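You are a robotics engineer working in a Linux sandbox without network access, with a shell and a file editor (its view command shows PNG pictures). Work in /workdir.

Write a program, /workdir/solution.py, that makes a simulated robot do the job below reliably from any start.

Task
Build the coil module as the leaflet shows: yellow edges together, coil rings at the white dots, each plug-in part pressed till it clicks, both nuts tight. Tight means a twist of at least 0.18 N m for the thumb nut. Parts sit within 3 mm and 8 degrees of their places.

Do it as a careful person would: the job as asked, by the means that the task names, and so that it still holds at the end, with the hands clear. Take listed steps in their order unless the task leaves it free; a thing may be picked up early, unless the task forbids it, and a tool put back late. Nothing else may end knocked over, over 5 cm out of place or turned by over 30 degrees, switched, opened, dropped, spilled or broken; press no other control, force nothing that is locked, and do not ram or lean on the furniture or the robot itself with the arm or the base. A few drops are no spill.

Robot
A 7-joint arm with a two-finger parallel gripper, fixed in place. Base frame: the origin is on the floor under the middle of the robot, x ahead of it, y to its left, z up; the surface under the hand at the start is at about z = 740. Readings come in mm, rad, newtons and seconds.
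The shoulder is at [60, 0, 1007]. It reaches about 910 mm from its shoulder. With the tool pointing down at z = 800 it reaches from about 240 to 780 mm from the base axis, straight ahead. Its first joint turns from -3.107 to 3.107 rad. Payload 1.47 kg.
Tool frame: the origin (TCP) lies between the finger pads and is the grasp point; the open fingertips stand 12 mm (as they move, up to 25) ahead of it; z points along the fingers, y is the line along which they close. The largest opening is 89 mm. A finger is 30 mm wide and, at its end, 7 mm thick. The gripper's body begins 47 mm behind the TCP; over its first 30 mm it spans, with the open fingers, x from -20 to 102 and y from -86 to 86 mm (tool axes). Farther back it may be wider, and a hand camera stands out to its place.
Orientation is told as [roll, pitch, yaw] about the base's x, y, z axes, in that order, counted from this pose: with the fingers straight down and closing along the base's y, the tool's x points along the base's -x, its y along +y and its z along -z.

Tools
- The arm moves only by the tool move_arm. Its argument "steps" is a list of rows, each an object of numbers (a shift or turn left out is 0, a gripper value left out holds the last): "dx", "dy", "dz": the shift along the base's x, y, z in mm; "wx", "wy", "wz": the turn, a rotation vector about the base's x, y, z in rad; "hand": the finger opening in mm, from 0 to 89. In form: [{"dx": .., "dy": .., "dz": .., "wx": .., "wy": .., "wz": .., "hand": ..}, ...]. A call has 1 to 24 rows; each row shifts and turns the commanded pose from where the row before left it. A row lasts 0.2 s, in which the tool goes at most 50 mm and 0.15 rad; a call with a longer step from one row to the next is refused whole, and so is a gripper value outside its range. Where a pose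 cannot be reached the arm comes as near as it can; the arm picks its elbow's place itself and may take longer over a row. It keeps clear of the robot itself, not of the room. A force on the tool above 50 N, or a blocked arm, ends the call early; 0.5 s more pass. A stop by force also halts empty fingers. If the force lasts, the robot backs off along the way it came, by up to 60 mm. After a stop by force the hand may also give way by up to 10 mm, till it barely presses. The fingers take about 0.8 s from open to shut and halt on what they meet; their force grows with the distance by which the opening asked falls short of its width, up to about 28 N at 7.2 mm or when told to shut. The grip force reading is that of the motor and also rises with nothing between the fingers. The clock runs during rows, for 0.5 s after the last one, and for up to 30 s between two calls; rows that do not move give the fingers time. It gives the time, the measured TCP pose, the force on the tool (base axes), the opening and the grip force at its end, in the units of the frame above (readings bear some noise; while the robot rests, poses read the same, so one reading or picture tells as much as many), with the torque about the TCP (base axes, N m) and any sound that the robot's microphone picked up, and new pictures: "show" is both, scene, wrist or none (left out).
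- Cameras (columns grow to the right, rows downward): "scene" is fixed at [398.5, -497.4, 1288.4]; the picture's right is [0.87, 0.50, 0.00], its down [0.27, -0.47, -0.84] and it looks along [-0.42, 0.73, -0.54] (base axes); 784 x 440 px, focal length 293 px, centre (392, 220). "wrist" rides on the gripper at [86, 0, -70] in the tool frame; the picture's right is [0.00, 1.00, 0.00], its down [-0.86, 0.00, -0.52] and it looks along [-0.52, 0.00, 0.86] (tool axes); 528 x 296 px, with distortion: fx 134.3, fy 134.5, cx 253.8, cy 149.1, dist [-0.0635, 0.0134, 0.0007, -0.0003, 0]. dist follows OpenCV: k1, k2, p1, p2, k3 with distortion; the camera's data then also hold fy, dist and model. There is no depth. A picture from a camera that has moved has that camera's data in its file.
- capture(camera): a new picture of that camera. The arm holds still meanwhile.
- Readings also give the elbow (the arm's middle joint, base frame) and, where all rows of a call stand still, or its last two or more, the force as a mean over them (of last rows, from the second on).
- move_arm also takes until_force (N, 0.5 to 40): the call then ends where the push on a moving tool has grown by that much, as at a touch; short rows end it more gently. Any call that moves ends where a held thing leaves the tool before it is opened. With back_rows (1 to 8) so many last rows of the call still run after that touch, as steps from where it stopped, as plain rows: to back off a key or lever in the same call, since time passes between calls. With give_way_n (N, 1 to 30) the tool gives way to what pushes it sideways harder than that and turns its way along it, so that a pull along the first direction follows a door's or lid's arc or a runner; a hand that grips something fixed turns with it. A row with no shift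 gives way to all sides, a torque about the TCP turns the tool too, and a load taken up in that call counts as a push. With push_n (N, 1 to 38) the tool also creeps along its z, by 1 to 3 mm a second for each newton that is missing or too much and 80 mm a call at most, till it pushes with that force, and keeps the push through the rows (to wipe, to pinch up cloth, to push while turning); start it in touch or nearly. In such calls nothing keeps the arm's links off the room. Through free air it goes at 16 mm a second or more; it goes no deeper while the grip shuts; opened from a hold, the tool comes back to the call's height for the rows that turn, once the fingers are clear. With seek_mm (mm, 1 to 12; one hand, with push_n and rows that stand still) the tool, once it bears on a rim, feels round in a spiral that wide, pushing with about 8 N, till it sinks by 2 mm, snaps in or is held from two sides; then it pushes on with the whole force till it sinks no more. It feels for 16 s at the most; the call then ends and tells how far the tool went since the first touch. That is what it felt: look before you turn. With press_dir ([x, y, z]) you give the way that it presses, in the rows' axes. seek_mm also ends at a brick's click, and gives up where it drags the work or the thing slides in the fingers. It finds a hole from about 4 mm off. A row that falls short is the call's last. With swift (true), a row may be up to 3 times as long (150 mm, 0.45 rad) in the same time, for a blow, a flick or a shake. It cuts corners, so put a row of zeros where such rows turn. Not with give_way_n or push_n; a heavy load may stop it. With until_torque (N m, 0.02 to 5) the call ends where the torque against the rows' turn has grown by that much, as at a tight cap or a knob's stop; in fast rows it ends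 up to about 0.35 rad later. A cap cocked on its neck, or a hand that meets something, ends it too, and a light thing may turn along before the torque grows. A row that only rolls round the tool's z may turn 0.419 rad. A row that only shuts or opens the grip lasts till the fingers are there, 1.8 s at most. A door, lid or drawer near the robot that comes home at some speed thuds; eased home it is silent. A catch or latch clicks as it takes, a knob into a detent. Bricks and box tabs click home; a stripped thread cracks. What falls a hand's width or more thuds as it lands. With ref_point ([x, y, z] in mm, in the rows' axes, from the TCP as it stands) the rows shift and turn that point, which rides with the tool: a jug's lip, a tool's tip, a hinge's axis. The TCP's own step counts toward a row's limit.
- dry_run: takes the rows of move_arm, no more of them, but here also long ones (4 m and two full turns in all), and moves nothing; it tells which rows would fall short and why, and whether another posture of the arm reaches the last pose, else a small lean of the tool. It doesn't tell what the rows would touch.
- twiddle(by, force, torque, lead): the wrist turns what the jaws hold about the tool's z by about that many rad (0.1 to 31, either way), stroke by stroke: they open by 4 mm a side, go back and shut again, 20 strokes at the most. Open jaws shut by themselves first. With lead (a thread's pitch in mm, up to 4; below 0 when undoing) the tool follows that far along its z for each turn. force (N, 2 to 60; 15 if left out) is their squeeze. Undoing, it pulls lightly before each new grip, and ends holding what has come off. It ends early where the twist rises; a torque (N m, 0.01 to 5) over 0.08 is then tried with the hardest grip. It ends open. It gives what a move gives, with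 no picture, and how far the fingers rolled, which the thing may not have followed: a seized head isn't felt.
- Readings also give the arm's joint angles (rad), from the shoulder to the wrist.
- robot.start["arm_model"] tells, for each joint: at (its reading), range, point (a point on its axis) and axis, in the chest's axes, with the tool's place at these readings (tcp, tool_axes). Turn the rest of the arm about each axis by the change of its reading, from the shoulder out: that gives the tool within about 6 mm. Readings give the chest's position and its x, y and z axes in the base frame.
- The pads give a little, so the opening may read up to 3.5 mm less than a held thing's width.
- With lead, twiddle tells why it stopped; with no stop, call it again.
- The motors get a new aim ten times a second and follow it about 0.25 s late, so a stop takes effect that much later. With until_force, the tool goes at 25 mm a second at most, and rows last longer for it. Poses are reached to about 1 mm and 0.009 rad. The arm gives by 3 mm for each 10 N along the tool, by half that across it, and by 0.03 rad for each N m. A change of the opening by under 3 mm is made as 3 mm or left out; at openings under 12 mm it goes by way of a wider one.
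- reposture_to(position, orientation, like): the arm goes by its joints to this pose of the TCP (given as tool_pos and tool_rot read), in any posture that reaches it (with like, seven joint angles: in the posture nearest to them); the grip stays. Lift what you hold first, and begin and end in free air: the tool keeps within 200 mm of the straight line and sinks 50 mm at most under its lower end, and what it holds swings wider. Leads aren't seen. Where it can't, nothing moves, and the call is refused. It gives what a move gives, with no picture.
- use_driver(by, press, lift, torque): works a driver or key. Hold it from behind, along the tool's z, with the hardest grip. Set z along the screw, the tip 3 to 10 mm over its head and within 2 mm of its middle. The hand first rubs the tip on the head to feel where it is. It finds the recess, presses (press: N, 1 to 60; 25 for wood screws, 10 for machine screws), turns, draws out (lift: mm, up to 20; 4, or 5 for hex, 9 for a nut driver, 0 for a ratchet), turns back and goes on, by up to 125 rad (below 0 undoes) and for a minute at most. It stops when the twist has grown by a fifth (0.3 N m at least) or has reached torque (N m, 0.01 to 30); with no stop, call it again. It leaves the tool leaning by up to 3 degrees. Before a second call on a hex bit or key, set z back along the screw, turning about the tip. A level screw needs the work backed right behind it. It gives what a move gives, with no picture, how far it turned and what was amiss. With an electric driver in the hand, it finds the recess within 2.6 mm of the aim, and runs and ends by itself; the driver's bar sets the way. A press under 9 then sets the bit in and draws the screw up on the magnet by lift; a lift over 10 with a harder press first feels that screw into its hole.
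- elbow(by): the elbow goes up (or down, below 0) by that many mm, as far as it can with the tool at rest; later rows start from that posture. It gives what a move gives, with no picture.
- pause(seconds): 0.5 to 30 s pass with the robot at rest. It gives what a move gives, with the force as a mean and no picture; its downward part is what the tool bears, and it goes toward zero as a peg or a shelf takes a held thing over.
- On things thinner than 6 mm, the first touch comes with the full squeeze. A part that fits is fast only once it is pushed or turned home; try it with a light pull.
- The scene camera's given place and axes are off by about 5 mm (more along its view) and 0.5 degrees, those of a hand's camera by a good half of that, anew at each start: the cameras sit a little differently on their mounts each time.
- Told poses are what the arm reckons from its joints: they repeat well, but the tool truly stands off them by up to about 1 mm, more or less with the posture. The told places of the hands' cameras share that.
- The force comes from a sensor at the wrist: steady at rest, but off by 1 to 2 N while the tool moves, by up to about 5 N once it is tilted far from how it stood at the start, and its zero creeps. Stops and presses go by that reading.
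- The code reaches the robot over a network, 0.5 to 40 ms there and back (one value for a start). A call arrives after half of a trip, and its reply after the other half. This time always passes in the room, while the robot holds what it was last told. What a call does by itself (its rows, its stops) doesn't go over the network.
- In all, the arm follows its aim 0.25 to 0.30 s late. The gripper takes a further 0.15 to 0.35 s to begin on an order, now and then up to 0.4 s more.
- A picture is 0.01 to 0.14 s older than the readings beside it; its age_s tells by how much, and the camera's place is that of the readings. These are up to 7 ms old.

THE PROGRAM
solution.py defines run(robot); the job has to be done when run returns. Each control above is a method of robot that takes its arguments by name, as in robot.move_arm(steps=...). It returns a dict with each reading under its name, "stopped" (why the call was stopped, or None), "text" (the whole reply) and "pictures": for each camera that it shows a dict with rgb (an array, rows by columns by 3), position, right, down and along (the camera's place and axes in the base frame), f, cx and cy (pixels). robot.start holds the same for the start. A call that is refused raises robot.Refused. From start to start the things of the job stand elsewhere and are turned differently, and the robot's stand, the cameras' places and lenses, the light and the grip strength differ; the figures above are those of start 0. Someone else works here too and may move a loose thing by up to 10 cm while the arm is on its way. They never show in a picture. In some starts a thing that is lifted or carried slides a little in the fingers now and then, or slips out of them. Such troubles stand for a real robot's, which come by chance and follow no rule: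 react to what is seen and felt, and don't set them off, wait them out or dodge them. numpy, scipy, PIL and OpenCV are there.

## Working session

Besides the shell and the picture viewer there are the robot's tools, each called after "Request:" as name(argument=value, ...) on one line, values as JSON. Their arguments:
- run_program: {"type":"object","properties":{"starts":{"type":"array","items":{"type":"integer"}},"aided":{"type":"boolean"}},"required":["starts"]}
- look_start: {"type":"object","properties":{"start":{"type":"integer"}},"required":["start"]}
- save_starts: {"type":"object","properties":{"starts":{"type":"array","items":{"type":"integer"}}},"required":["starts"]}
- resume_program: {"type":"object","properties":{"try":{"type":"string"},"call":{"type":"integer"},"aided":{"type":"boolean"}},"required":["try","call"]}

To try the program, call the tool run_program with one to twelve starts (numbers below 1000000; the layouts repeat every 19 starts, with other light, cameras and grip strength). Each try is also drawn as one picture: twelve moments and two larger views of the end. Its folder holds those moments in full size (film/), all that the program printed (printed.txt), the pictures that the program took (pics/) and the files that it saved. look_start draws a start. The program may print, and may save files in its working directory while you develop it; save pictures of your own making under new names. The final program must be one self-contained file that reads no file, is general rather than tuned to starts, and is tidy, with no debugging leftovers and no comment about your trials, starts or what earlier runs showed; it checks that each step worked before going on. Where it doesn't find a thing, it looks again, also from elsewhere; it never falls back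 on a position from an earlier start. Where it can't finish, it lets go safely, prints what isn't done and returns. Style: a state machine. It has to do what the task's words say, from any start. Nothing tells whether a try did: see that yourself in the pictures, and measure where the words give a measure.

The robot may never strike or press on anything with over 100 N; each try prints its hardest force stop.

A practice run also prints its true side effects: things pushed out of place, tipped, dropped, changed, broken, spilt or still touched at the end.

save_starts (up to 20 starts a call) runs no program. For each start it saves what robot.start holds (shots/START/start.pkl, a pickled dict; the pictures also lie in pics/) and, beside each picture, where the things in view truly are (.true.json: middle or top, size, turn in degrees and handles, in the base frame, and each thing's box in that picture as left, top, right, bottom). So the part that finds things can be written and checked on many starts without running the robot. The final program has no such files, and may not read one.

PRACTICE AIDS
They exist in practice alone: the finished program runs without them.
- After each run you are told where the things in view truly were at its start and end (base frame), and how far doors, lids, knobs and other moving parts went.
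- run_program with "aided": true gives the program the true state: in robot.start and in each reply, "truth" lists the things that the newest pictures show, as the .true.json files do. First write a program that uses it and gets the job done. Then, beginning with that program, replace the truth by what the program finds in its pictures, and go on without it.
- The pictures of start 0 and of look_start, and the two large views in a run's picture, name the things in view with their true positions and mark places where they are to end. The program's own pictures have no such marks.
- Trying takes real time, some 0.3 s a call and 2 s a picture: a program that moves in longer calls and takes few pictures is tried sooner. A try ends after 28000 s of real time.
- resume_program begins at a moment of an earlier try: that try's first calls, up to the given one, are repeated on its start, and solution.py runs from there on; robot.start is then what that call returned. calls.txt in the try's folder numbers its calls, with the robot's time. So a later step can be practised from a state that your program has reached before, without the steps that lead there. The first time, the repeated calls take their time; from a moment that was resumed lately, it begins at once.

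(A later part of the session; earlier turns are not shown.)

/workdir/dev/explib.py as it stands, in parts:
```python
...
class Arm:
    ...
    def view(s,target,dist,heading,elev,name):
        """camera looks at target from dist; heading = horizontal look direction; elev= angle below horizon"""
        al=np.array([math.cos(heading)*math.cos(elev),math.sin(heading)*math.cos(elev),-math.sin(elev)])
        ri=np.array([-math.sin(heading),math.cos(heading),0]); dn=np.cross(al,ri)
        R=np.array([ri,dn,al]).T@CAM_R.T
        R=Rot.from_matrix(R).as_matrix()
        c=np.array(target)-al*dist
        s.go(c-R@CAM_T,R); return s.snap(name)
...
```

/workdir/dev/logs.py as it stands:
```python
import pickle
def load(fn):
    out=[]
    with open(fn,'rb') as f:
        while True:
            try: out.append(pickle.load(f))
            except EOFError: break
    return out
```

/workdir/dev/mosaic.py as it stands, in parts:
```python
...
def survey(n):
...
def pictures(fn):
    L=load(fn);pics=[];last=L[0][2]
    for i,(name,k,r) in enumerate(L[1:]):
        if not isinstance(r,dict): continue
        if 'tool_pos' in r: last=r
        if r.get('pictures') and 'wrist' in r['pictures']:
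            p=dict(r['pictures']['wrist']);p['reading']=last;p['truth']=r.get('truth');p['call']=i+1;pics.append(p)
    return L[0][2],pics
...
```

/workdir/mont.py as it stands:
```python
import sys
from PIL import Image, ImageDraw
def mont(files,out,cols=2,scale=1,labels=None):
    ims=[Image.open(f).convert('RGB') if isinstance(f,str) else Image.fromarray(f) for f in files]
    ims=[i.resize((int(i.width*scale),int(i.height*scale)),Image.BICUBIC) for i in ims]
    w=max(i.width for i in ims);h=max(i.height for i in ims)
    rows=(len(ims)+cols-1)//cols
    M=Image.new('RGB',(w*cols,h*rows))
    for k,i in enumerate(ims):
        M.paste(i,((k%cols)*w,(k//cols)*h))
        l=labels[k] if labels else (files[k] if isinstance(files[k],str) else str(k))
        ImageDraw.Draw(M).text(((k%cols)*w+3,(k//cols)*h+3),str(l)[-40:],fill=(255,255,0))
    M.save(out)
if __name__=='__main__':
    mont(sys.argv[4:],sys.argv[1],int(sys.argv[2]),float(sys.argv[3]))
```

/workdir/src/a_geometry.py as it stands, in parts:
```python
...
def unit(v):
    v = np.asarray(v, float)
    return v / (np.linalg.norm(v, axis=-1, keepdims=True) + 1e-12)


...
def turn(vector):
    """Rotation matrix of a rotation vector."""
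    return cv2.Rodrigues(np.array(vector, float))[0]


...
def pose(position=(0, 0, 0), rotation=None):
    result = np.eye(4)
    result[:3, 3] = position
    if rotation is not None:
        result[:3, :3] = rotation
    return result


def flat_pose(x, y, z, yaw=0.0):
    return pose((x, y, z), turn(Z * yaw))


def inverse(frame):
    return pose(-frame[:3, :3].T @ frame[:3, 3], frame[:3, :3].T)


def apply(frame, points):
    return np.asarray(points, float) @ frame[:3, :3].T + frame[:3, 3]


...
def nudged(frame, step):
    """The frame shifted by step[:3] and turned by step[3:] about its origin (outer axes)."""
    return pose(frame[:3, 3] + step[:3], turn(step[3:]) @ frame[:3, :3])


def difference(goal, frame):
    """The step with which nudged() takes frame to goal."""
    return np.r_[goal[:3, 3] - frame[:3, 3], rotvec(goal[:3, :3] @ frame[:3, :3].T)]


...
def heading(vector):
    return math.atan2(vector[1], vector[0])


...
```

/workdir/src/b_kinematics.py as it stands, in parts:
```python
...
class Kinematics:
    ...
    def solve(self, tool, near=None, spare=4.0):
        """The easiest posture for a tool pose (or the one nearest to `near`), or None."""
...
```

View /workdir/v/a.png

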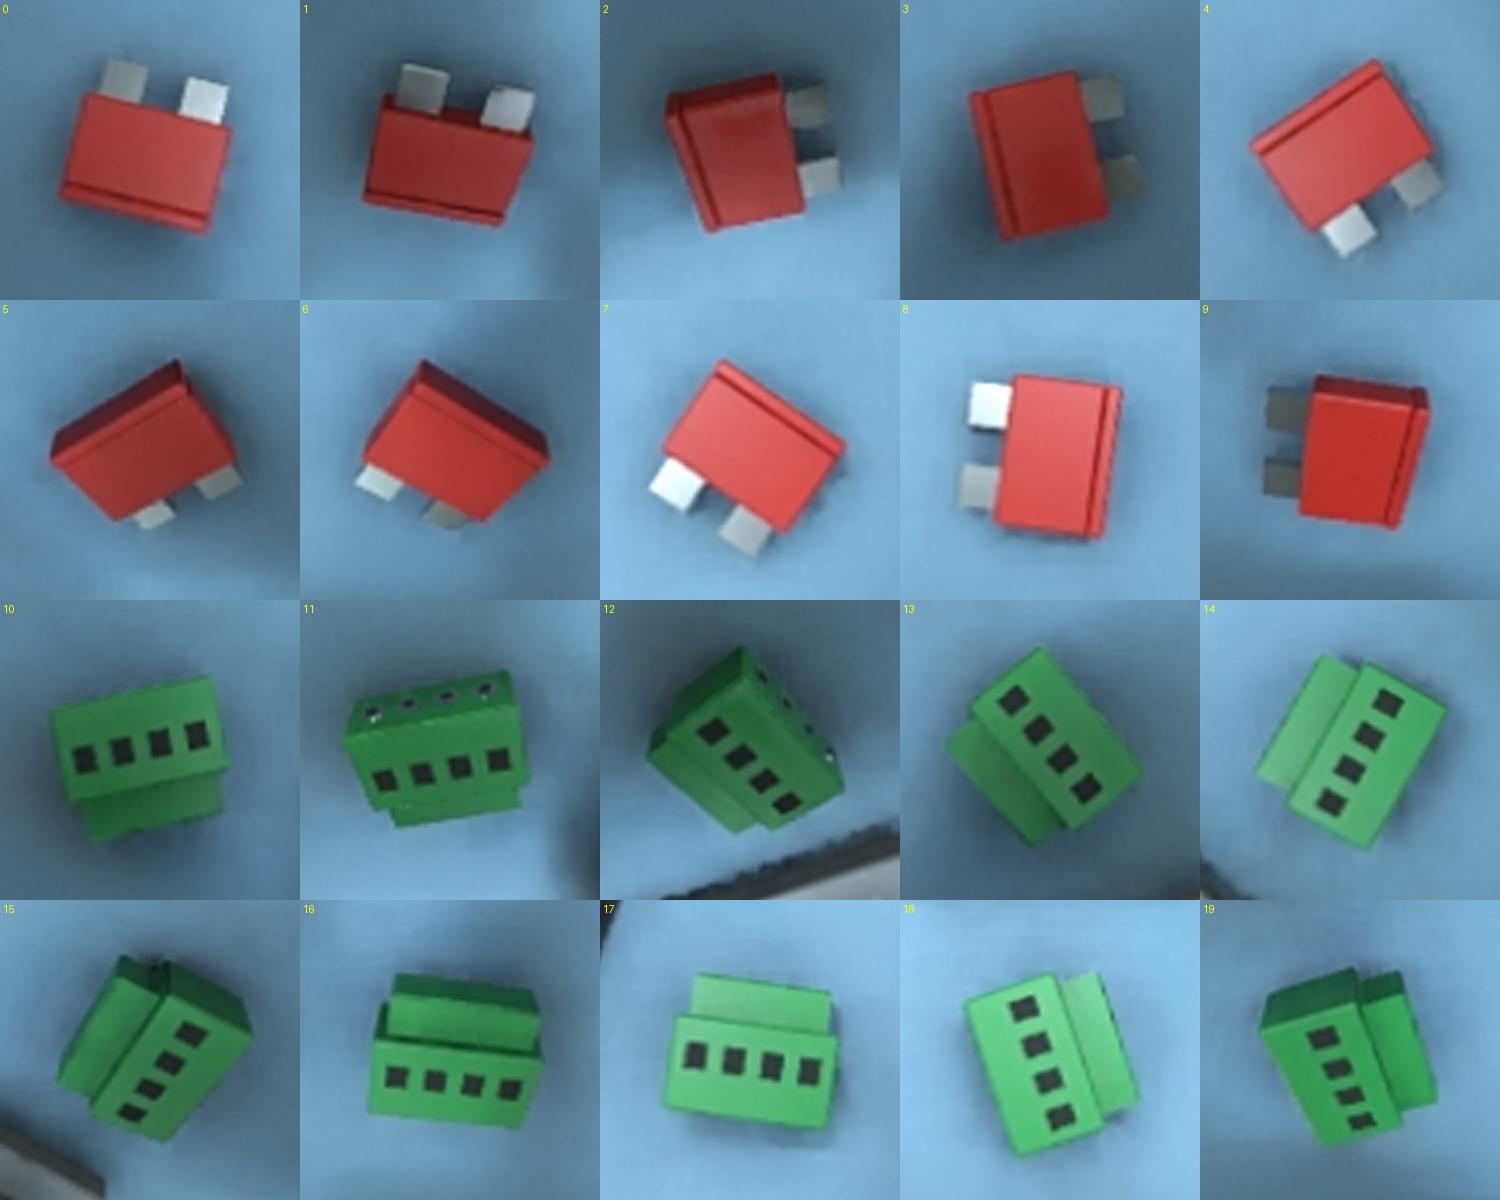

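```bash
cd /workdir && cat > src/c_shapes.py <<'EOF'
# ---------------------------------------------------------------- shapes made of convex pieces

def box(size, bottom=0.0, at=(0, 0)):
    corners = np.array(list(itertools.product((-0.5, 0.5), (-0.5, 0.5), (0, 1))))
    return corners * size + (at[0], at[1], bottom)


def drum(diameter, height, bottom=0.0, at=(0, 0), sides=16, top=None):
    angles = np.arange(sides) * 2 * math.pi / sides
    rim = np.c_[np.cos(angles), np.sin(angles), 0 * angles] * 0.5 / math.cos(math.pi / sides / 1.7)
    return np.r_[rim * diameter, rim * (top or diameter) + Z * height] + (at[0], at[1], bottom)


def oval_ring(thickness, width, height, bottom, x):
    """Hull of an oval wire ring that stands in the y-z plane."""
    points = []
    for swell in np.radians([-90, -55, -20, 20, 55, 90]):
        radius = (width - thickness + thickness * math.cos(swell)) / 2
        for angle in np.radians(np.arange(0, 181, 30)):
            reach = (height - width) / 2 + radius * math.sin(angle)
            points += [(x + thickness / 2 * math.sin(swell), radius * math.cos(angle),
                        bottom + height / 2 + side * reach) for side in (-1, 1)]
    return np.array(points)


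class Shape:
    """Convex pieces, each a set of corners with the name of its paint."""

    def __init__(self, *pieces):
        self.pieces = [corners for corners, _ in pieces]
        self.paints = [paint for _, paint in pieces]
        self.corners = np.concatenate(self.pieces)
        planes, edges, sides, facets, owners, first = [], [], [], [], [], 0
        for index, corners in enumerate(self.pieces):
            hull = ConvexHull(corners)
            planes.append(np.unique(hull.equations.round(5), axis=0))
            for face, triangle in enumerate(hull.simplices):
                facets.append(np.r_[triangle + first, hull.equations[face, :3], index])
                for opposite, other in enumerate(hull.neighbors[face]):
                    normals = hull.equations[[face, other], :3]
                    if face < other and normals[0] @ normals[1] < 0.9995:
                        edges.append(np.delete(triangle, opposite) + first)
                        sides.append(normals)
                        owners.append(index)
            first += len(corners)
        self.edges, self.sides, self.owners = np.array(edges), np.array(sides), np.array(owners)
        self.creased = (self.sides[:, 0] * self.sides[:, 1]).sum(1) < 0.5
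        self.facets = np.array(facets)
        self.planes = np.concatenate(planes)
        self.first_planes = np.cumsum([0] + [len(group) for group in planes[:-1]])
        self.middle = (self.corners.min(0) + self.corners.max(0)) / 2
        self.radius = np.linalg.norm(self.corners - self.middle, axis=1).max()

    def hides(self, points, eye, skin=0.12):
        """Which of the points some piece hides from the eye (all in the shape's frame)."""
        outside = points @ self.planes[:, :3].T + self.planes[:, 3] + skin
        rate = (eye - points) @ self.planes[:, :3].T
        crossing = -outside / np.where(np.abs(rate) < 1e-9, 1e-9, rate)
        enter = np.maximum.reduceat(np.where(rate <= -1e-9, crossing, 0.0), self.first_planes, axis=1)
        leave = np.minimum.reduceat(np.where(rate > -1e-9, crossing, 1.0), self.first_planes, axis=1)
        return (np.maximum(enter, 0.0) < np.minimum(leave, 1.0)).any(1)

    def outline(self, eye, spacing):
        """Evenly spread points on the edges that the eye sees: edge numbers and shares along them."""
        start, end = self.corners[self.edges.T]
        sight = unit(eye - start)
        facing = (self.sides * sight[:, None]).sum(2)
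        drawn = (facing[:, 0] * facing[:, 1] < 0) | (self.creased & (facing.min(1) > 0.15))
        lengths = np.linalg.norm(np.cross(end - start, sight), axis=1) * drawn
        total = np.cumsum(lengths)
        stations = np.arange(spacing / 2, total[-1], spacing)
        edge = np.searchsorted(total, stations)
        share = 1 - (total[edge] - stations) / lengths[edge]
        seen = ~self.hides(self.on_edges(edge, share), eye)
        return edge[seen], share[seen]

    def on_edges(self, edge, share):
        start, end = self.corners[self.edges[edge].T]
        return start + (end - start) * share[:, None]

    def along(self, edge):
        start, end = self.corners[self.edges[edge].T]
        return unit(end - start)
EOF
cat > src/d_view.py <<'EOF'
# ---------------------------------------------------------------- pictures

class View:
    """A picture with its camera."""

    def __init__(self, picture, mount=None):
        self.image = np.asarray(picture["rgb"], np.float32)
        axes = np.array([picture["right"], picture["down"], picture["along"]]).T
        self.told = pose(picture["position"], Rotation.from_matrix(axes).as_matrix())
        self.frame = self.told if mount is None else self.told @ mount
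        self.focal = np.array([picture["f"], picture.get("fy", picture["f"])])
        self.centre = np.array([picture["cx"], picture["cy"]]) - PIXEL_CENTRE
        self.bend = np.array(picture.get("dist", np.zeros(5)), float)
        self.clear = np.zeros(self.image.shape[:2], np.float32)
        self.clear[2:-2, 2:-2] = 1

    @property
    def eye(self):
        return self.frame[:3, 3]

    def _bent(self, xy):
        k1, k2, p1, p2, k3 = self.bend
        x, y = xy[..., 0], xy[..., 1]
        r2 = x * x + y * y
        gain = 1 + r2 * (k1 + r2 * (k2 + r2 * k3))
        return np.stack([x * gain + 2 * p1 * x * y + p2 * (r2 + 2 * x * x),
                         y * gain + p1 * (r2 + 2 * y * y) + 2 * p2 * x * y], -1)

    def project(self, points):
        local = (points - self.eye) @ self.frame[:3, :3]
        xy = np.clip(local[..., :2] / np.maximum(local[..., 2:], 1e-3), -4, 4)
        return self._bent(xy) * self.focal + self.centre

    def rays(self, pixels):
        bent = xy = (np.asarray(pixels, float) - self.centre) / self.focal
        for _ in range(12):
            xy = xy + 0.8 * (bent - self._bent(xy))
        return unit(np.concatenate([xy, np.ones_like(xy[..., :1])], -1)) @ self.frame[:3, :3].T

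    def on_level(self, pixels, height):
        rays = self.rays(pixels)
        return self.eye + rays * (height - self.eye[2]) / np.minimum(rays[..., 2:], -1e-3)


def sample(image, pixels, method=cv2.INTER_LINEAR):
    """The image's values at any array of pixel positions; zero outside."""
    flat = pixels.reshape(-1, 2).astype(np.float32)
    padded = np.zeros((len(flat) // 1024 + 1, 1024, 2), np.float32)
    padded.reshape(-1, 2)[:len(flat)] = flat
    values = cv2.remap(image, padded, None, method)
    return values.reshape((-1,) + image.shape[2:])[:len(flat)].reshape(pixels.shape[:-1] + image.shape[2:])


class Edges:
    """A shape's outline matched to the nearest edges of one picture."""

    def __init__(self, shape, frame, view, reach):
        eye = apply(inverse(frame), view.eye)
        pixel_mm = np.linalg.norm(eye - shape.middle) / view.focal[0]
        edge, share = shape.outline(eye, pixel_mm * max(1.5, shape.radius / 40))
        points = apply(frame, shape.on_edges(edge, share))
        pixels = view.project(points)
        seen = sample(view.clear, pixels) > 0.99
        self.edge, self.share, self.points, pixels = edge[seen], share[seen], points[seen], pixels[seen]
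        slopes = np.stack([view.project(self.points + 0.1 * axis) - pixels for axis in (X, Y, Z)], -1) * 10
        tangents = unit(np.einsum("nij,nj->ni", slopes, shape.along(self.edge) @ frame[:3, :3].T))
        normals = tangents[:, ::-1] * (1, -1)
        self.pixels, self.normals = pixels, normals
        self.slopes = np.einsum("ni,nij->nj", normals, slopes)
        steps = np.arange(-math.ceil(2 * reach + 3), math.ceil(2 * reach + 3) + 1) / 2
        line = pixels[:, None] + steps[:, None] * normals[:, None]
        profile = sum(sample(view.image, line + side * tangents[:, None], cv2.INTER_CUBIC)
                      for side in (-0.8, 0, 0.8)) / 3
        rise = np.linalg.norm(profile[:, 2:] - profile[:, :-2], axis=2)
        before, here, after = rise[:, :-2], rise[:, 1:-1], rise[:, 2:]
        merit = ((here >= before) & (here > after)) * here / (here + 25) * np.exp(-(steps[2:-2] / reach) ** 2)
        pick = np.arange(len(merit)), merit.argmax(1)
        curve = np.minimum(before[pick] - 2 * here[pick] + after[pick], -1e-6)
        self.misses = steps[2:-2][pick[1]] + np.clip(0.25 * (before[pick] - after[pick]) / curve, -0.5, 0.5)
        self.contrast = (merit[pick] > 0) * here[pick] ** 2 / (here[pick] ** 2 + 12 ** 2)
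        self.weights = self.contrast / (1 + (self.misses / (0.3 * reach)) ** 2)

    def rows(self, origin):
        """How the misses shrink as the shape is nudged about the origin."""
        return np.c_[self.slopes, np.cross(self.points - origin, self.slopes)]
EOF
cat > dev/base.py <<'EOF'
import sys,os,json,glob,pickle,time
os.chdir('/workdir');sys.path[:0]=['/workdir','/workdir/dev']
def source(upto='z'):
    return '\n\n'.join(open(f).read() for f in sorted(glob.glob('src/*.py')) if os.path.basename(f)[0]<=upto)
PIXEL_CENTRE=0.0
exec(compile(source(os.environ.get('UPTO','z')),'SRC','exec'),globals())
from mosaic import survey,pictures,zoom
from mont import mont
from logs import load
TRUTH=json.load(open('dev/truth.json'))
def truth(n,name): return [t for t in TRUTH[str(n%19)] if t['name']==name]
np.set_printoptions(precision=2,suppress=True,linewidth=170)
def crop(view,c,half,n=300,things=(),col=(255,255,0)):
    c=np.array(c,float);d=unit(c-view.eye);ex=unit(view.frame[:3,0]-d*(d@view.frame[:3,0]));ey=np.cross(d,ex)
    g=(np.arange(n)+.5)/n*2*half-half
    im=sample(view.image,view.project(c+g[None,:,None]*ex+g[:,None,None]*ey),cv2.INTER_CUBIC)
    im=np.ascontiguousarray(np.clip(im,0,255).astype(np.uint8))
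    for shape,frame in things:
        e,s=shape.outline(apply(inverse(frame),view.eye),half/n*8)
        P=apply(frame,shape.on_edges(e,s))-view.eye
        P=P*(np.linalg.norm(c-view.eye)/(P@d))[:,None]
        for u,v in zip((P@ex+half)/2/half*n,(P@ey+half)/2/half*n):
            if 0<=u<n and 0<=v<n: im[int(v),int(u)]=col
    return im
def rough_mask(view):
    u,v=np.meshgrid(np.arange(528),np.arange(296))
    view.clear[(v>250)|((v>172)&(np.abs(u-254)>42)&(np.abs(u-254)<75+(v-172)*1.2))]=0
    return view
EOF
cat > dev/bundle.py <<'EOF'
from base import *
def bundle(groups,make,params,free,reaches=(4,3,2,2,1.5,1.2,1.2),verbose=True,fit_mount=True,fit_lens=False):
    """groups: list of dict(views, things=[[key,frame,spread6]], mount); make(params)->{key:Shape}"""
    names=list(free)
    for it,reach in enumerate(reaches):
        shapes=make(params);alts=[make({**params,k:params[k]+0.01}) for k in names]
        nl=3 if fit_lens else 0
        off=len(names)+nl;idx=[]
        for g in groups: idx.append(off);off+=6+6*len(g['things'])
        H=np.eye(off)*1e-6;b=np.zeros(off);res={}
        H[:len(names),:len(names)]+=np.eye(len(names))*0.3
        for g,o in zip(groups,idx):
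            sp=np.array([3,3,3,.006,.006,.006]) if fit_mount else np.full(6,1e-6)
            H[o:o+6,o:o+6]+=np.diag(.3/sp**2)
            if fit_mount: b[o:o+6]+=.3/sp**2*difference(np.eye(4),g['mount'])
            for k,t in enumerate(g['things']):
                key,frame,spread=t[:3];s=o+6+6*k
                H[s:s+6,s:s+6]+=np.diag(1/np.array(spread,float)**2)
                for v in (t[3] if len(t)>3 else g['views']):
                    v.frame=v.told@g['mount']
                    e=Edges(shapes[key],frame,v,reach)
                    if len(e.points)<5: continue
                    J=np.zeros((len(e.points),len(names)+nl+12))
                    for j,a in enumerate(alts):
                        ed=shapes[key].edges[e.edge];dc=(a[key].corners-shapes[key].corners)*100
                        dp=dc[ed[:,0]]*(1-e.share[:,None])+dc[ed[:,1]]*e.share[:,None]
                        J[:,j]=((dp@frame[:3,:3].T)*e.slopes).sum(1)
                    if nl: J[:,len(names):len(names)+3]=np.c_[e.normals,(e.normals*(e.pixels-v.centre)).sum(1)/134]
                    r=e.rows(v.eye);Rt=v.told[:3,:3]
                    J[:,-12:-6]=-np.c_[r[:,:3]@Rt,r[:,3:]@Rt];J[:,-6:]=e.rows(frame[:3,3])
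                    ii=np.r_[np.arange(len(names)+nl),o+np.arange(6),s+np.arange(6)]
                    H[np.ix_(ii,ii)]+=J.T@(J*e.weights[:,None]);b[ii]+=J.T@(e.weights*e.misses)
                    res.setdefault(key,[]).append(np.c_[e.misses,e.contrast])
        x=np.linalg.solve(H,b)*(1.3 if it<len(reaches)-1 else 1)
        for j,k in enumerate(names): params[k]+=x[j]
        for g,o in zip(groups,idx):
            g['mount']=nudged(g['mount'],x[o:o+6])
            for k,t in enumerate(g['things']): t[1]=nudged(t[1],x[o+6+6*k:o+12+6*k])
            for v in g['views']:
                v.frame=v.told@g['mount']
                if nl: v.centre=v.centre+x[len(names):len(names)+2];v.focal=v.focal+x[len(names)+2]
    if verbose:
        print({k:round(float(params[k]),2) for k in names})
        for k,r in res.items():
            r=np.concatenate(r);print(k,len(r),'median miss %.2f'%np.median(np.abs(r[r[:,1]>.5,0])),'support %.2f'%np.mean(r[:,1]*(np.abs(r[:,0])<.8)))
    return params
EOF
cat > dev/fit_small.py <<'EOF'
from bundle import *
st,pics=pictures('runs/011_start11/log.pkl')
V=[rough_mask(View(p)) for p in pics]
P=dict(fw=30,ft=7,fh=17,fb=8.5,lw=30,lt=8.5,lh=3,bw=8,bx=8,bt=1,tw=31,tt=14,th=17,pw=27,pt=10,ph=9,hz=16,hp=7.2,hw=4,hh=5,
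 rw=29,rt=13,rh=25,qw=24,qt=9,qh=9)
def make(p):
    g=type('o',(),p)
    return dict(fuse=Shape((box((g.fw,g.ft,g.fh),g.fb),'red'),(box((g.lw,g.lt,g.lh),g.fb+g.fh),'red'),*[(box((g.bw,g.bt,g.fb),0,(s*g.bx,0)),'m') for s in(-1,1)]),
     term=Shape((box((g.tw,g.tt,g.th),g.ph),'g'),(box((g.pw,g.pt,g.ph)),'g'),*[(box((g.hw,.05,g.hh),g.hz-g.hh/2,(k*g.hp,-g.tt/2-.03)),'d') for k in(-1.5,-.5,.5,1.5)]),
     relay=Shape((box((g.rw,g.rt,g.rh),g.qh),'o'),(box((g.qw,g.qt,g.qh)),'d')))
def lying(c,yaw,h): 
    f=pose(c,turn(Z*yaw)@turn(-X*np.pi/2));return f@pose((0,0,-h/2))
S=make(P)
def best(key,c,h,views,yaws=np.radians(np.arange(0,360,15))):
    out=[]
    for yaw in yaws:
        f=lying(c,yaw,h)
        for reach in (6,5,4,3,2):
            E=[Edges(S[key],f,v,reach) for v in views];m=apply(f,S[key].middle)
            J=np.concatenate([e.rows(f[:3,3]) for e in E]);w=np.concatenate([e.weights for e in E]);r=np.concatenate([e.misses for e in E])
            f=nudged(f,np.linalg.solve(J.T@(J*w[:,None])+np.diag([1,1,1,3e3,3e3,300]),J.T@(w*r)))
        out.append((w.mean(),yaw,f))
    return max(out,key=lambda o:o[0])[2]
sp=[9,9,9,.2,.2,.2]
things=[['fuse',best('fuse',(682,0,744),28,V[:10:2]),sp,V[:10]],['term',best('term',(578,-35,747),26,V[10:20:2]),sp,V[10:20]],['relay',best('relay',(488,-2,751),34,V[20::2]),sp,V[20:]]]
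g=dict(views=V,things=things,mount=np.eye(4))
bundle([g],make,P,[],reaches=(4,3,3,2,2))
bundle([g],make,P,[k for k in P if k!='bt'],reaches=(3,2,2,2,1.5,1.5,1.2,1.2,1.2))
print(difference(g['mount'],np.eye(4))*[1,1,1,57,57,57])
S=make(P)
for k,f,_,vs in things: print(k,apply(f,S[k].middle),f[:3,2],apply(f,S[k].corners)[:,2].min())
mont([crop(v,apply(f,S[k].middle),26,300,[(S[k],f)]) for k,f,_,vs in things for v in vs[1::2]],'v/a.png',5)
pickle.dump(g['mount'],open('dev/mount11.pkl','wb'))
EOF
time python dev/fit_small.py
```

```text
{}
fuse 1820 median miss 0.45 support 0.65
term 2159 median miss 0.27 support 0.77
relay 1574 median miss 0.38 support 0.65
{'fw': 29.07, 'ft': 6.8, 'fh': 17.37, 'fb': 7.89, 'lw': 28.94, 'lt': 8.48, 'lh': 3.72, 'bw': 8.18, 'bx': 8.06, 'tw': 31.07, 'tt': 14.0, 'th': 17.1, 'pw': 26.42, 'pt': 8.22, 'ph': 8.87, 'hz': 15.78, 'hp': 7.08, 'hw': 3.94, 'hh': 4.96, 'rw': 28.82, 'rt': 12.3, 'rh': 25.98, 'qw': 22.4, 'qt': 7.01, 'qh': 8.18}
fuse 1823 median miss 0.18 support 0.84
term 2166 median miss 0.22 support 0.81
relay 1556 median miss 0.17 support 0.86
[-0.57 -2.55  1.79 -0.24  0.33  0.33]
fuse [680.33  -1.19 744.11] [0.83 0.56 0.03] 740.1456450550701
term [579.53 -34.61 746.84] [-0.55 -0.83  0.02] 739.7205023655831
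relay [488.01  -2.02 750.99] [-0.2   0.97  0.16] 740.350404262772
real	0m22.200s
user	0m19.881s
sys	0m2.172s
```

View /workdir/v/a.png

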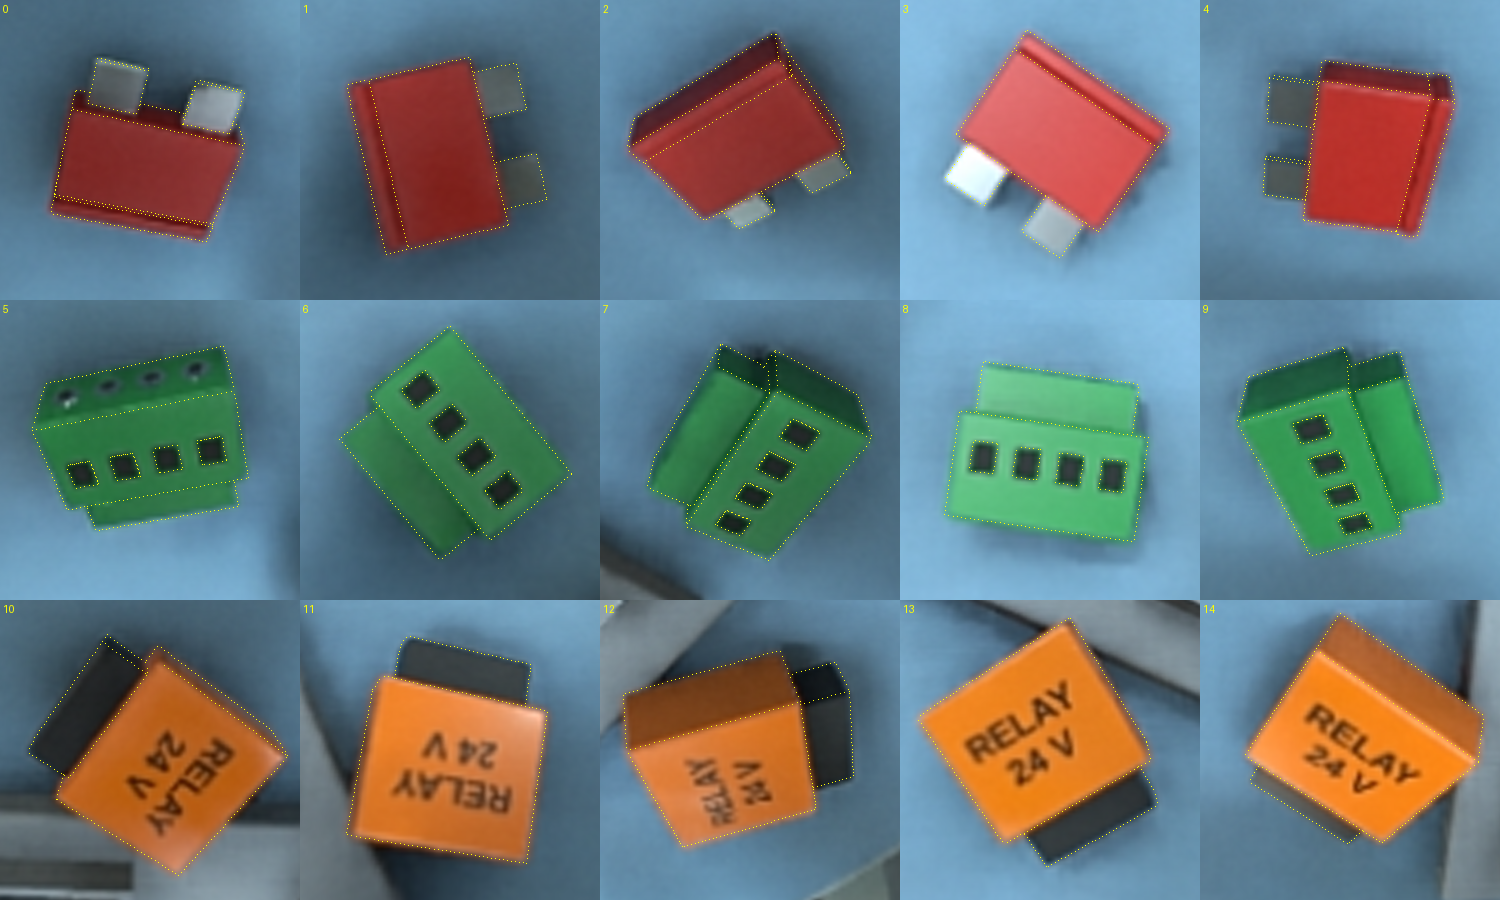

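```bash
cd /workdir && cat > dev/fit_big.py <<'EOF'
from bundle import *
P=dict(bt=2.5,ys=6.5,cx=80,cy1=17,cy2=51,cw=52,cd=15,ch=8,ciw=46.5,cid=9.5,kx=26,ky=51,kw=28,kd=13,kh=8,kiw=23,kid=8,ax=33,ay=0,ad=18,aid=13,ah=8,
 fx=-26,fy=-51,fw=33,fd=11,fh=8,xx=26,xy=-51,xw=31,xd=14,xh=8,xiw=27,xid=9,hw=20,hd=40,hh=34,gx=125,gd=17,dx=21,dy=-12,dd=9,
 Cw=290,Cd=174,Ch=8,Cs=8,Csh=1,sx=125,sd=6,sh=113,cod=14,coh=5)
def make(p):
    g=type('o',(),p);t=g.bt
    B=[(box((270,150,t)),'green'),(box((270,g.ys,.05),t,(0,-75+g.ys/2)),'y'),(box((g.hw,g.hd,g.hh-t),t),'d')]
    def sock(w,d,h,iw,id_,at): return [(box((w,d,h),t,at),'s')]+([(box((iw,id_,.05),t+h,at),'s')] if iw else [])
    for s in(-1,1):
        for y in(-g.cy2,-g.cy1,g.cy1,g.cy2):
            B+=sock(g.cw,g.cd,g.ch,g.ciw,g.cid,(s*g.cx,y))+[(drum(g.dd,.05,t,(s*g.cx+g.dx,y+g.dy),12),'w')]
        B+=sock(g.kw,g.kd,g.kh,g.kiw,g.kid,(s*g.kx,g.ky))
        B+=[(drum(g.ad,g.ah,t,(s*g.ax,g.ay)),'d'),(drum(g.aid,.05,t+g.ah,(s*g.ax,g.ay)),'d'),(drum(g.gd,.05,t,(s*g.gx,0)),'g')]
    B+=sock(g.fw,g.fd,g.fh,0,0,(g.fx,g.fy))+sock(g.xw,g.xd,g.xh,g.xiw,g.xid,(g.xx,g.xy))
    C=[(box((g.Cw,g.Cd,g.Ch)),'m'),(box((g.Cw,g.Cs,g.Csh),g.Ch,(0,-g.Cd/2+g.Cs/2)),'y')]
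    for s in(-1,1): C+=[(drum(g.sd,g.sh-g.Ch,g.Ch,(s*g.sx,0),8),'m'),(drum(g.cod,g.coh,g.Ch,(s*g.sx,0),12),'m')]
    return dict(board=Shape(*B),chassis=Shape(*C))
if __name__=='__main__':
    groups=[]
    for n in (1,9,13,17,18,11):
        st,pics=survey(n);V=[rough_mask(View(p)) for p in pics]
        b=truth(n,'circuit board')[0];c=truth(n,'module chassis')[0]
        near=lambda t,k: sorted(V,key=lambda v:np.linalg.norm(v.eye-t['centre']))[:k]
        groups.append(dict(views=V,mount=np.eye(4),things=[['board',flat_pose(*b['centre'][:2],759,np.radians(b['yaw'])),[9,9,1e-3,1e-5,1e-5,.1],near(b,4)],['chassis',flat_pose(*c['centre'][:2],740,np.radians(c['yaw'])),[9,9,1e-3,1e-5,1e-5,.1],near(c,6)]]))
    S5=pickle.load(open('runs/005_start0/shots.pkl','rb'));V=[rough_mask(View(p)) for p in S5]
    b=truth(0,'circuit board')[0];c=truth(0,'module chassis')[0]
    fb=flat_pose(*b['centre'][:2],756,np.radians(b['yaw']))
    g0=dict(views=V,mount=np.eye(4),things=[['board',fb,[9,9,9,.1,.1,.1],V[:4]],['chassis',flat_pose(*c['centre'][:2],740,np.radians(c['yaw'])),[9,9,1e-3,1e-5,1e-5,.1],V[18:21]]])
    bundle([g0],make,P,[],reaches=(10,8,8,6,6,5,5,4,4,3,3,2),fit_mount=False)
    groups.append(g0)
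    bundle(groups,make,P,[],reaches=(4,3,3,2))
    bundle(groups,make,P,[k for k in P if k not in('hh','sh','Csh')],reaches=(3,2,2,2,1.5,1.5,1.2,1.2))
    for g in groups: print(difference(g['mount'],np.eye(4))*[1,1,1,57,57,57],[(t[1][:3,3],round(np.degrees(heading(t[1][:3,0])),2)) for t in g['things']])
    pickle.dump((P,groups),open('dev/big.pkl','wb'))
    S=make(P);t=g0['things']
    mont([crop(V[2],t[0][1][:3,3],110,780,[(S['board'],t[0][1])]),crop(V[18],t[1][1][:3,3]+Z*20,200,780,[(S['chassis'],t[1][1])])],'v/a.png',2)
EOF
sed -i 's/half\/n\*8/half\/n*(8 if n<500 else 12)/' dev/base.py; time OMP_NUM_THREADS=1 python dev/fit_big.py
```

```text
{}
board 3289 median miss 0.42 support 0.74
chassis 806 median miss 0.95 support 0.37
{}
board 14060 median miss 0.48 support 0.64
chassis 5602 median miss 0.50 support 0.58
{'bt': 1.98, 'ys': 6.68, 'cx': 79.93, 'cy1': 16.97, 'cy2': 50.89, 'cw': 52.27, 'cd': 13.79, 'ch': 8.27, 'ciw': 46.25, 'cid': 8.2, 'kx': 25.89, 'ky': 50.8, 'kw': 29.44, 'kd': 13.21, 'kh': 8.25, 'kiw': 23.36, 'kid': 8.25, 'ax': 32.96, 'ay': 1.34, 'ad': 18.41, 'aid': 12.8, 'ah': 7.97, 'fx': -25.9, 'fy': -50.14, 'fw': 32.82, 'fd': 9.1, 'fh': 9.34, 'xx': 26.0, 'xy': -49.99, 'xw': 32.02, 'xd': 12.03, 'xh': 8.17, 'xiw': 26.26, 'xid': 11.99, 'hw': 18.94, 'hd': 36.22, 'gx': 123.89, 'gd': 16.89, 'dx': 19.55, 'dy': -12.1, 'dd': 8.42, 'Cw': 287.13, 'Cd': 172.9, 'Ch': 10.6, 'Cs': 8.71, 'sx': 124.41, 'sd': 5.72, 'cod': 14.09, 'coh': 5.88}
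board 13952 median miss 0.29 support 0.81
chassis 5588 median miss 0.38 support 0.64
[12.82 10.24  6.81  0.44 -0.18  0.8 ] [(array([179.66, 722.2 , 759.  ]), np.float64(-45.8)), (array([376.83, 473.06, 740.  ]), np.float64(-45.57))]
[-0.61  2.69 -2.54 -0.01  0.1   0.04] [(array([210.8, 774.9, 759. ]), np.float64(-45.27)), (array([481.92, 457.85, 740.  ]), np.float64(-46.71))]
[ 0.06  1.94 -1.1   0.06  0.11  0.05] [(array([253.84, 730.63, 759.  ]), np.float64(-41.45)), (array([472.11, 508.82, 740.  ]), np.float64(-43.74))]
[-2.66 -1.06  1.95 -0.15 -0.03 -0.1 ] [(array([271.24, 749.54, 759.  ]), np.float64(159.38)), (array([489.8, 415.1, 740. ]), np.float64(-41.94))]
[-1.27  2.25 -2.54 -0.09 -0.26 -0.17] [(array([216.36, 731.82, 759.  ]), np.float64(-44.07)), (array([405.01, 431.31, 740.  ]), np.float64(-44.91))]
[-2.72 -1.47  3.26 -0.08  0.31  0.02] [(array([203.41, 647.5 , 759.  ]), np.float64(-51.9)), (array([411.05, 403.59, 740.  ]), np.float64(-42.43))]
[ 1.45 -1.32  2.89  0.14 -0.18  0.22] [(array([257.88, 730.18, 755.9 ]), np.float64(-123.14)), (array([454.7 , 423.12, 740.  ]), np.float64(-43.41))]
real	1m19.478s
user	1m7.421s
sys	0m11.931s
```

View /workdir/v/a.png

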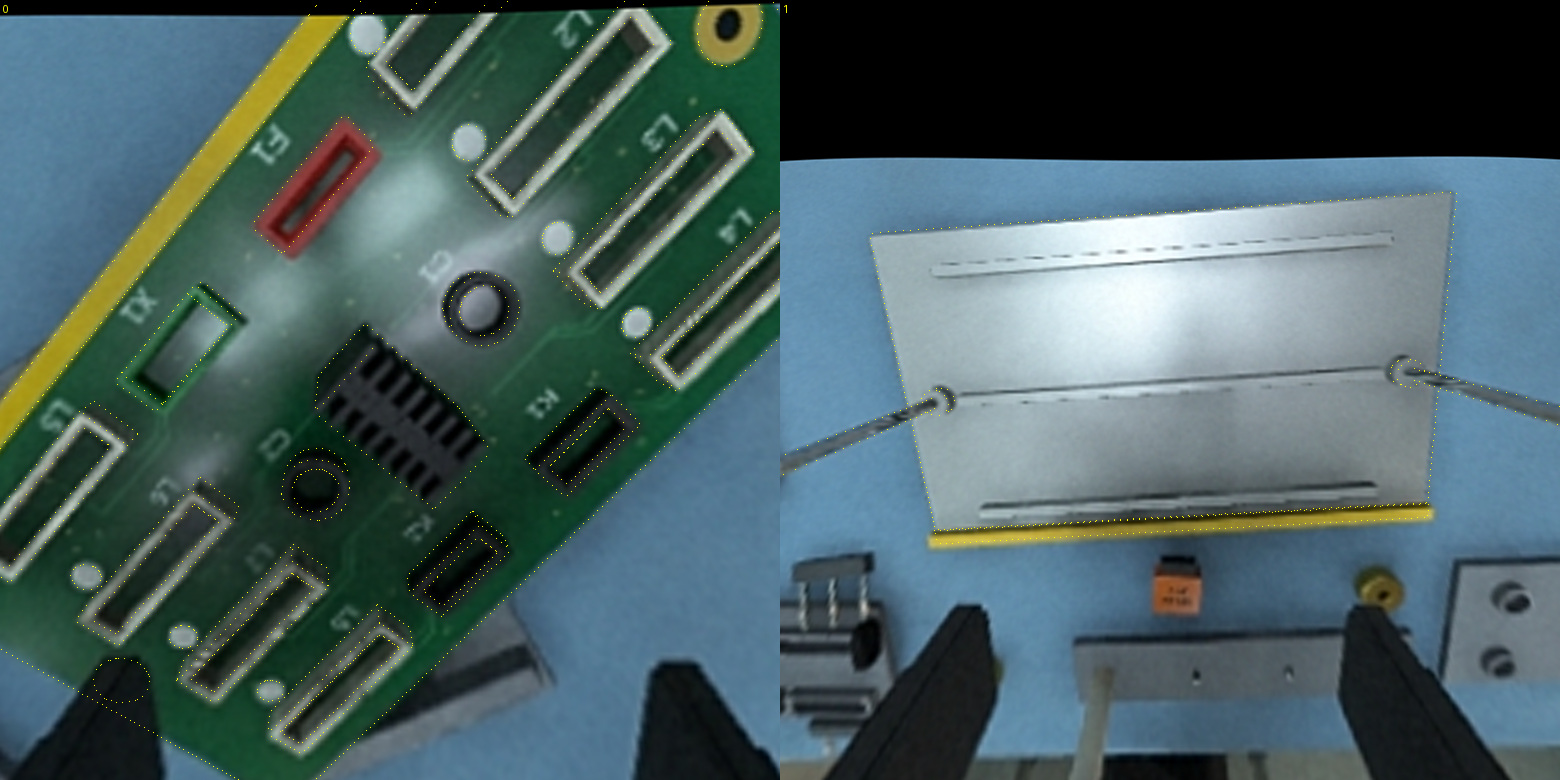

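```bash
cd /workdir && cat > dev/fit_rest.py <<'EOF'
from bundle import *
P=dict(bw=46,bt=9,bh=14,px=18,pd=2.4,ph=42,rt=5.5,rw=17,rh=25,rb=42,
 cd=18,ch=30,qd=12,qh=9,nd=25,nh=9,nb=7,hd=13,nid=6,sd=14.5,sid=7,
 Rw=260,Rd=90,Rh=10,Rpx=62,Rpy=24,Rpw=53,Rpd=16,Rph=7,Riw=48,Rid=11,
 Tw=200,Td=90,Tx=72,Ty=25,Tad=19,Taid=14,Th=7,Tkw=30,Tkd=15,Tkiw=24,Tkid=9,Tfw=32,Tfd=9,Tfiw=26,Tfid=3,Txw=33,Txd=16,Txiw=28,Txid=10,
 Hw=220,Hd=48,Hs=90,Vw=274,Vd=130,Vt=3,Vhw=60,Vhd=14,Vh=26)
def make(p):
    g=type('o',(),p)
    def sock(w,d,h,iw,id_,at): return [(box((w,d,h),g.Rh,at),'s'),(box((iw,id_,.05),g.Rh+h,at),'s')]
    R=[(box((g.Rw,g.Rd,g.Rh)),'g')]
    for i in (-1.5,-.5,.5,1.5):
        for s in(-1,1): R+=sock(g.Rpw,g.Rpd,g.Rph,g.Riw,g.Rid,(i*g.Rpx,s*g.Rpy))
    T=[(box((g.Tw,g.Td,g.Rh)),'g')]
    for s in(-1,1): T+=[(drum(g.Tad,g.Th,g.Rh,(-g.Tx,s*g.Ty)),'g'),(drum(g.Taid,.05,g.Rh+g.Th,(-g.Tx,s*g.Ty)),'g')]+sock(g.Tkw,g.Tkd,g.Th,g.Tkiw,g.Tkid,(0,s*g.Ty))
    T+=sock(g.Tfw,g.Tfd,g.Th,g.Tfiw,g.Tfid,(g.Tx,g.Ty))+sock(g.Txw,g.Txd,g.Th,g.Txiw,g.Txid,(g.Tx,-g.Ty))
    return dict(coil=Shape((box((g.bw,g.bt,g.bh)),'b'),*[(drum(g.pd,g.ph-g.bh,g.bh,(i*g.px,0),6),'m') for i in(-1,0,1)],(oval_ring(g.rt,g.rw,g.rh,g.rb,g.px),'d')),
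      cap=Shape((drum(g.cd,g.ch,g.qh),'b'),(drum(g.qd,g.qh),'d')),nut=Shape((drum(g.nd,g.nh,g.nb),'b'),(drum(g.hd,g.nb),'b'),(drum(g.nid,.05,g.nb+g.nh),'d')),
      rack=Shape(*R),tray=Shape(*T),holder=Shape((box((g.Hw,g.Hd,g.Rh)),'g'),*[q for s in(-1,1) for q in((drum(g.sd,76,10,(s*g.Hs,0)),'c'),(drum(g.sid,.05,86,(s*g.Hs,0)),'c'))]),
      cover=Shape((box((g.Vw,g.Vd,g.Vt)),'c'),(box((g.Vhw,g.Vhd,g.Vh-g.Vt),g.Vt),'d')))
S=make(P)
def polish(key,f,views,reaches=(6,5,4,3,2),damp=(1,1,1,3e3,3e3,300)):
    for reach in reaches:
        E=[Edges(S[key],f,v,reach) for v in views];m=apply(f,S[key].middle)
        J=np.concatenate([e.rows(m) for e in E]);w=np.concatenate([e.weights for e in E]);r=np.concatenate([e.misses for e in E])
        x=np.linalg.solve(J.T@(J*w[:,None])+np.diag(damp),J.T@(w*r))
        f=nudged(f@pose(S[key].middle),x)@pose(-S[key].middle)
    return w.mean(),f
def lying(key,c,yaw,side): return pose(c,turn(Z*yaw)@turn(side*X*np.pi/2))@pose(-S[key].middle)
if __name__=='__main__':
    _,groups=pickle.load(open('dev/big.pkl','rb'));V=groups[-1]['views'];mount=groups[-1]['mount']
    for t in TRUTH['0']: print(t['name'],t['centre'],t['yaw'],t['tilt'])
    sp=[9,9,9,.2,.2,.2];fl=[9,9,1e-3,1e-5,1e-5,.1];things=[]
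    for t in truth(0,'plug-in coil')+truth(0,'capacitor'):
        key='coil' if 'coil' in t['name'] else 'cap'
        vs=[v for v in V if np.linalg.norm(v.eye-t['centre'])<200 and sample(v.clear,v.project(np.array([t['centre']])))[0]>.9]
        if t['tilt']<45 or len(vs)<2: continue
        s,f=max((polish(key,lying(key,t['centre'],np.radians(t['yaw']),side),vs) for side in(-1,1)),key=lambda o:o[0])
        print(key,len(vs),s);things.append([key,f,sp,vs])
    import mosaic
    def mpx(n,u,v):
        st,pics=survey(n)
        a=np.array(pics[5]['position'])-pics[0]['position'];a[2]=0;ex=unit(a);ey=np.cross([0,0,1],ex)
        o=np.mean([p['position'] for p in pics],0);o[2]=748;o=o-ey*50
        return o+(-620+u*.8)*ex+(300-(v%440+250)*.8)*ey
    for key,u,v,yaw,vs in (('rack',398,232,-46,V[4:12]),('tray',1140,210,-45,V[21:26]),('holder',850,248,-44,V[14:22]),('nut',634,250,0,V[12:14]),('nut',955,171,0,V[20:22])):
        s,f=polish(key,flat_pose(*mpx(0,u,v)[:2],740,np.radians(yaw)),vs,damp=(1,1,1e9,1e12,1e12,300));things.append([key,f,fl,vs])
    s,f=polish('cover',flat_pose(758,196,759,np.radians(135)),V[28:31],damp=(1,1,1e9,1e12,1e12,300));things.append(['cover',f,fl,V[28:31]])
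    g=dict(views=V,mount=mount,things=things)
    bundle([g],make,P,[k for k in P if k not in('Rh','Vh','Vt')],reaches=(4,3,3,2,2,2,1.5,1.5,1.2,1.2),fit_mount=False)
    S=make(P);ims=[]
    for k,f,_,vs in things:
        c=apply(f,S[k].middle);print(k,c,f[:3,2])
        v=min(vs,key=lambda v:np.linalg.norm(v.eye-c)+500*(sample(v.clear,v.project(c[None]))[0]<.9));ims.append(crop(v,c,min(S[k].radius*1.1,110),390,[(S[k],f)]))
    mont(ims,'v/a.png',4)
EOF
export OMP_NUM_THREADS=1; time python dev/fit_rest.py
```

```text
module chassis [455.0, 424.0, 796.0] -43.0 0
circuit board [259.0, 731.0, 773.0] -123.0 6
spacer sleeve [283.0, 321.0, 788.0] -44.0 0
spacer sleeve [412.0, 196.0, 788.0] -44.0 0
guard cover [758.0, 196.0, 772.0] 135.0 0
plug-in coil [-46.0, 587.0, 747.0] 23.0 84
plug-in coil [-10.0, 512.0, 747.0] -159.0 84
plug-in coil [105.0, 485.0, 783.0] -47.0 0
plug-in coil [118.0, 404.0, 751.0] -46.0 96
plug-in coil [55.0, 608.0, 783.0] -47.0 0
plug-in coil [97.0, 563.0, 783.0] -47.0 0
plug-in coil [140.0, 518.0, 783.0] -47.0 0
plug-in coil [208.0, 477.0, 754.0] -39.0 71
capacitor [684.0, 81.0, 749.0] -162.0 90
capacitor [595.0, 7.0, 749.0] 176.0 90
relay [365.0, 333.0, 746.0] -49.0 90
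coil 2 0.4524245527252818
coil 4 0.42578557142368556
coil 4 0.4123794331929912
coil 3 0.3005792568779475
cap 3 0.12341551454157698
cap 5 0.14369515338183467
{'bw': 45.64, 'bt': 7.7, 'bh': 11.32, 'px': 18.9, 'pd': 1.19, 'ph': 40.78, 'rt': 6.72, 'rw': 18.04, 'rh': 28.77, 'rb': 37.8, 'cd': 18.56, 'ch': 27.84, 'qd': 12.2, 'qh': 9.74, 'nd': 26.11, 'nh': 10.99, 'nb': 2.83, 'hd': 16.32, 'nid': 6.87, 'sd': 14.84, 'sid': 7.34, 'Rw': 256.53, 'Rd': 87.94, 'Rpx': 61.76, 'Rpy': 23.98, 'Rpw': 54.31, 'Rpd': 16.68, 'Rph': 7.21, 'Riw': 48.69, 'Rid': 11.54, 'Tw': 195.4, 'Td': 88.7, 'Tx': 69.63, 'Ty': 24.58, 'Tad': 16.81, 'Taid': 12.7, 'Th': 6.65, 'Tkw': 27.54, 'Tkd': 12.16, 'Tkiw': 22.17, 'Tkid': 11.24, 'Tfw': 29.96, 'Tfd': 5.75, 'Tfiw': 28.88, 'Tfid': 0.05, 'Txw': 31.0, 'Txd': 16.98, 'Txiw': 30.78, 'Txid': 11.23, 'Hw': 216.4, 'Hd': 46.64, 'Hs': 89.65, 'Vw': 273.82, 'Vd': 129.73, 'Vhw': 57.48, 'Vhd': 13.35}
coil 3267 median miss 0.39 support 0.67
cap 649 median miss 0.37 support 0.23
rack 4021 median miss 0.34 support 0.68
tray 2241 median miss 0.47 support 0.58
holder 1095 median miss 0.46 support 0.56
nut 253 median miss 0.17 support 0.81
cover 549 median miss 0.21 support 0.60
coil [-44.71 586.35 747.8 ] [ 0.4  -0.91  0.12]
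coil [-10.43 511.97 747.17] [-0.36  0.92  0.12]
coil [118.48 403.53 751.12] [-0.71 -0.7  -0.09]
coil [210.71 481.05 753.06] [0.69 0.72 0.04]
cap [683.08  80.44 748.79] [ 0.29 -0.96  0.06]
cap [594.19   6.88 751.87] [-0.05 -0.99  0.12]
rack [100.98 523.85 748.63] [-0. -0.  1.]
tray [534.06 114.7  748.35] [ 0. -0.  1.]
holder [347.74 259.31 783.02] [ 0. -0.  1.]
nut [225.51 379.87 746.94] [-0. -0.  1.]
nut [448.98 241.94 746.94] [-0.  0.  1.]
cover [757.9  195.45 772.  ] [-0.  0.  1.]
real	1m39.341s
user	1m37.538s
sys	0m1.772s
```

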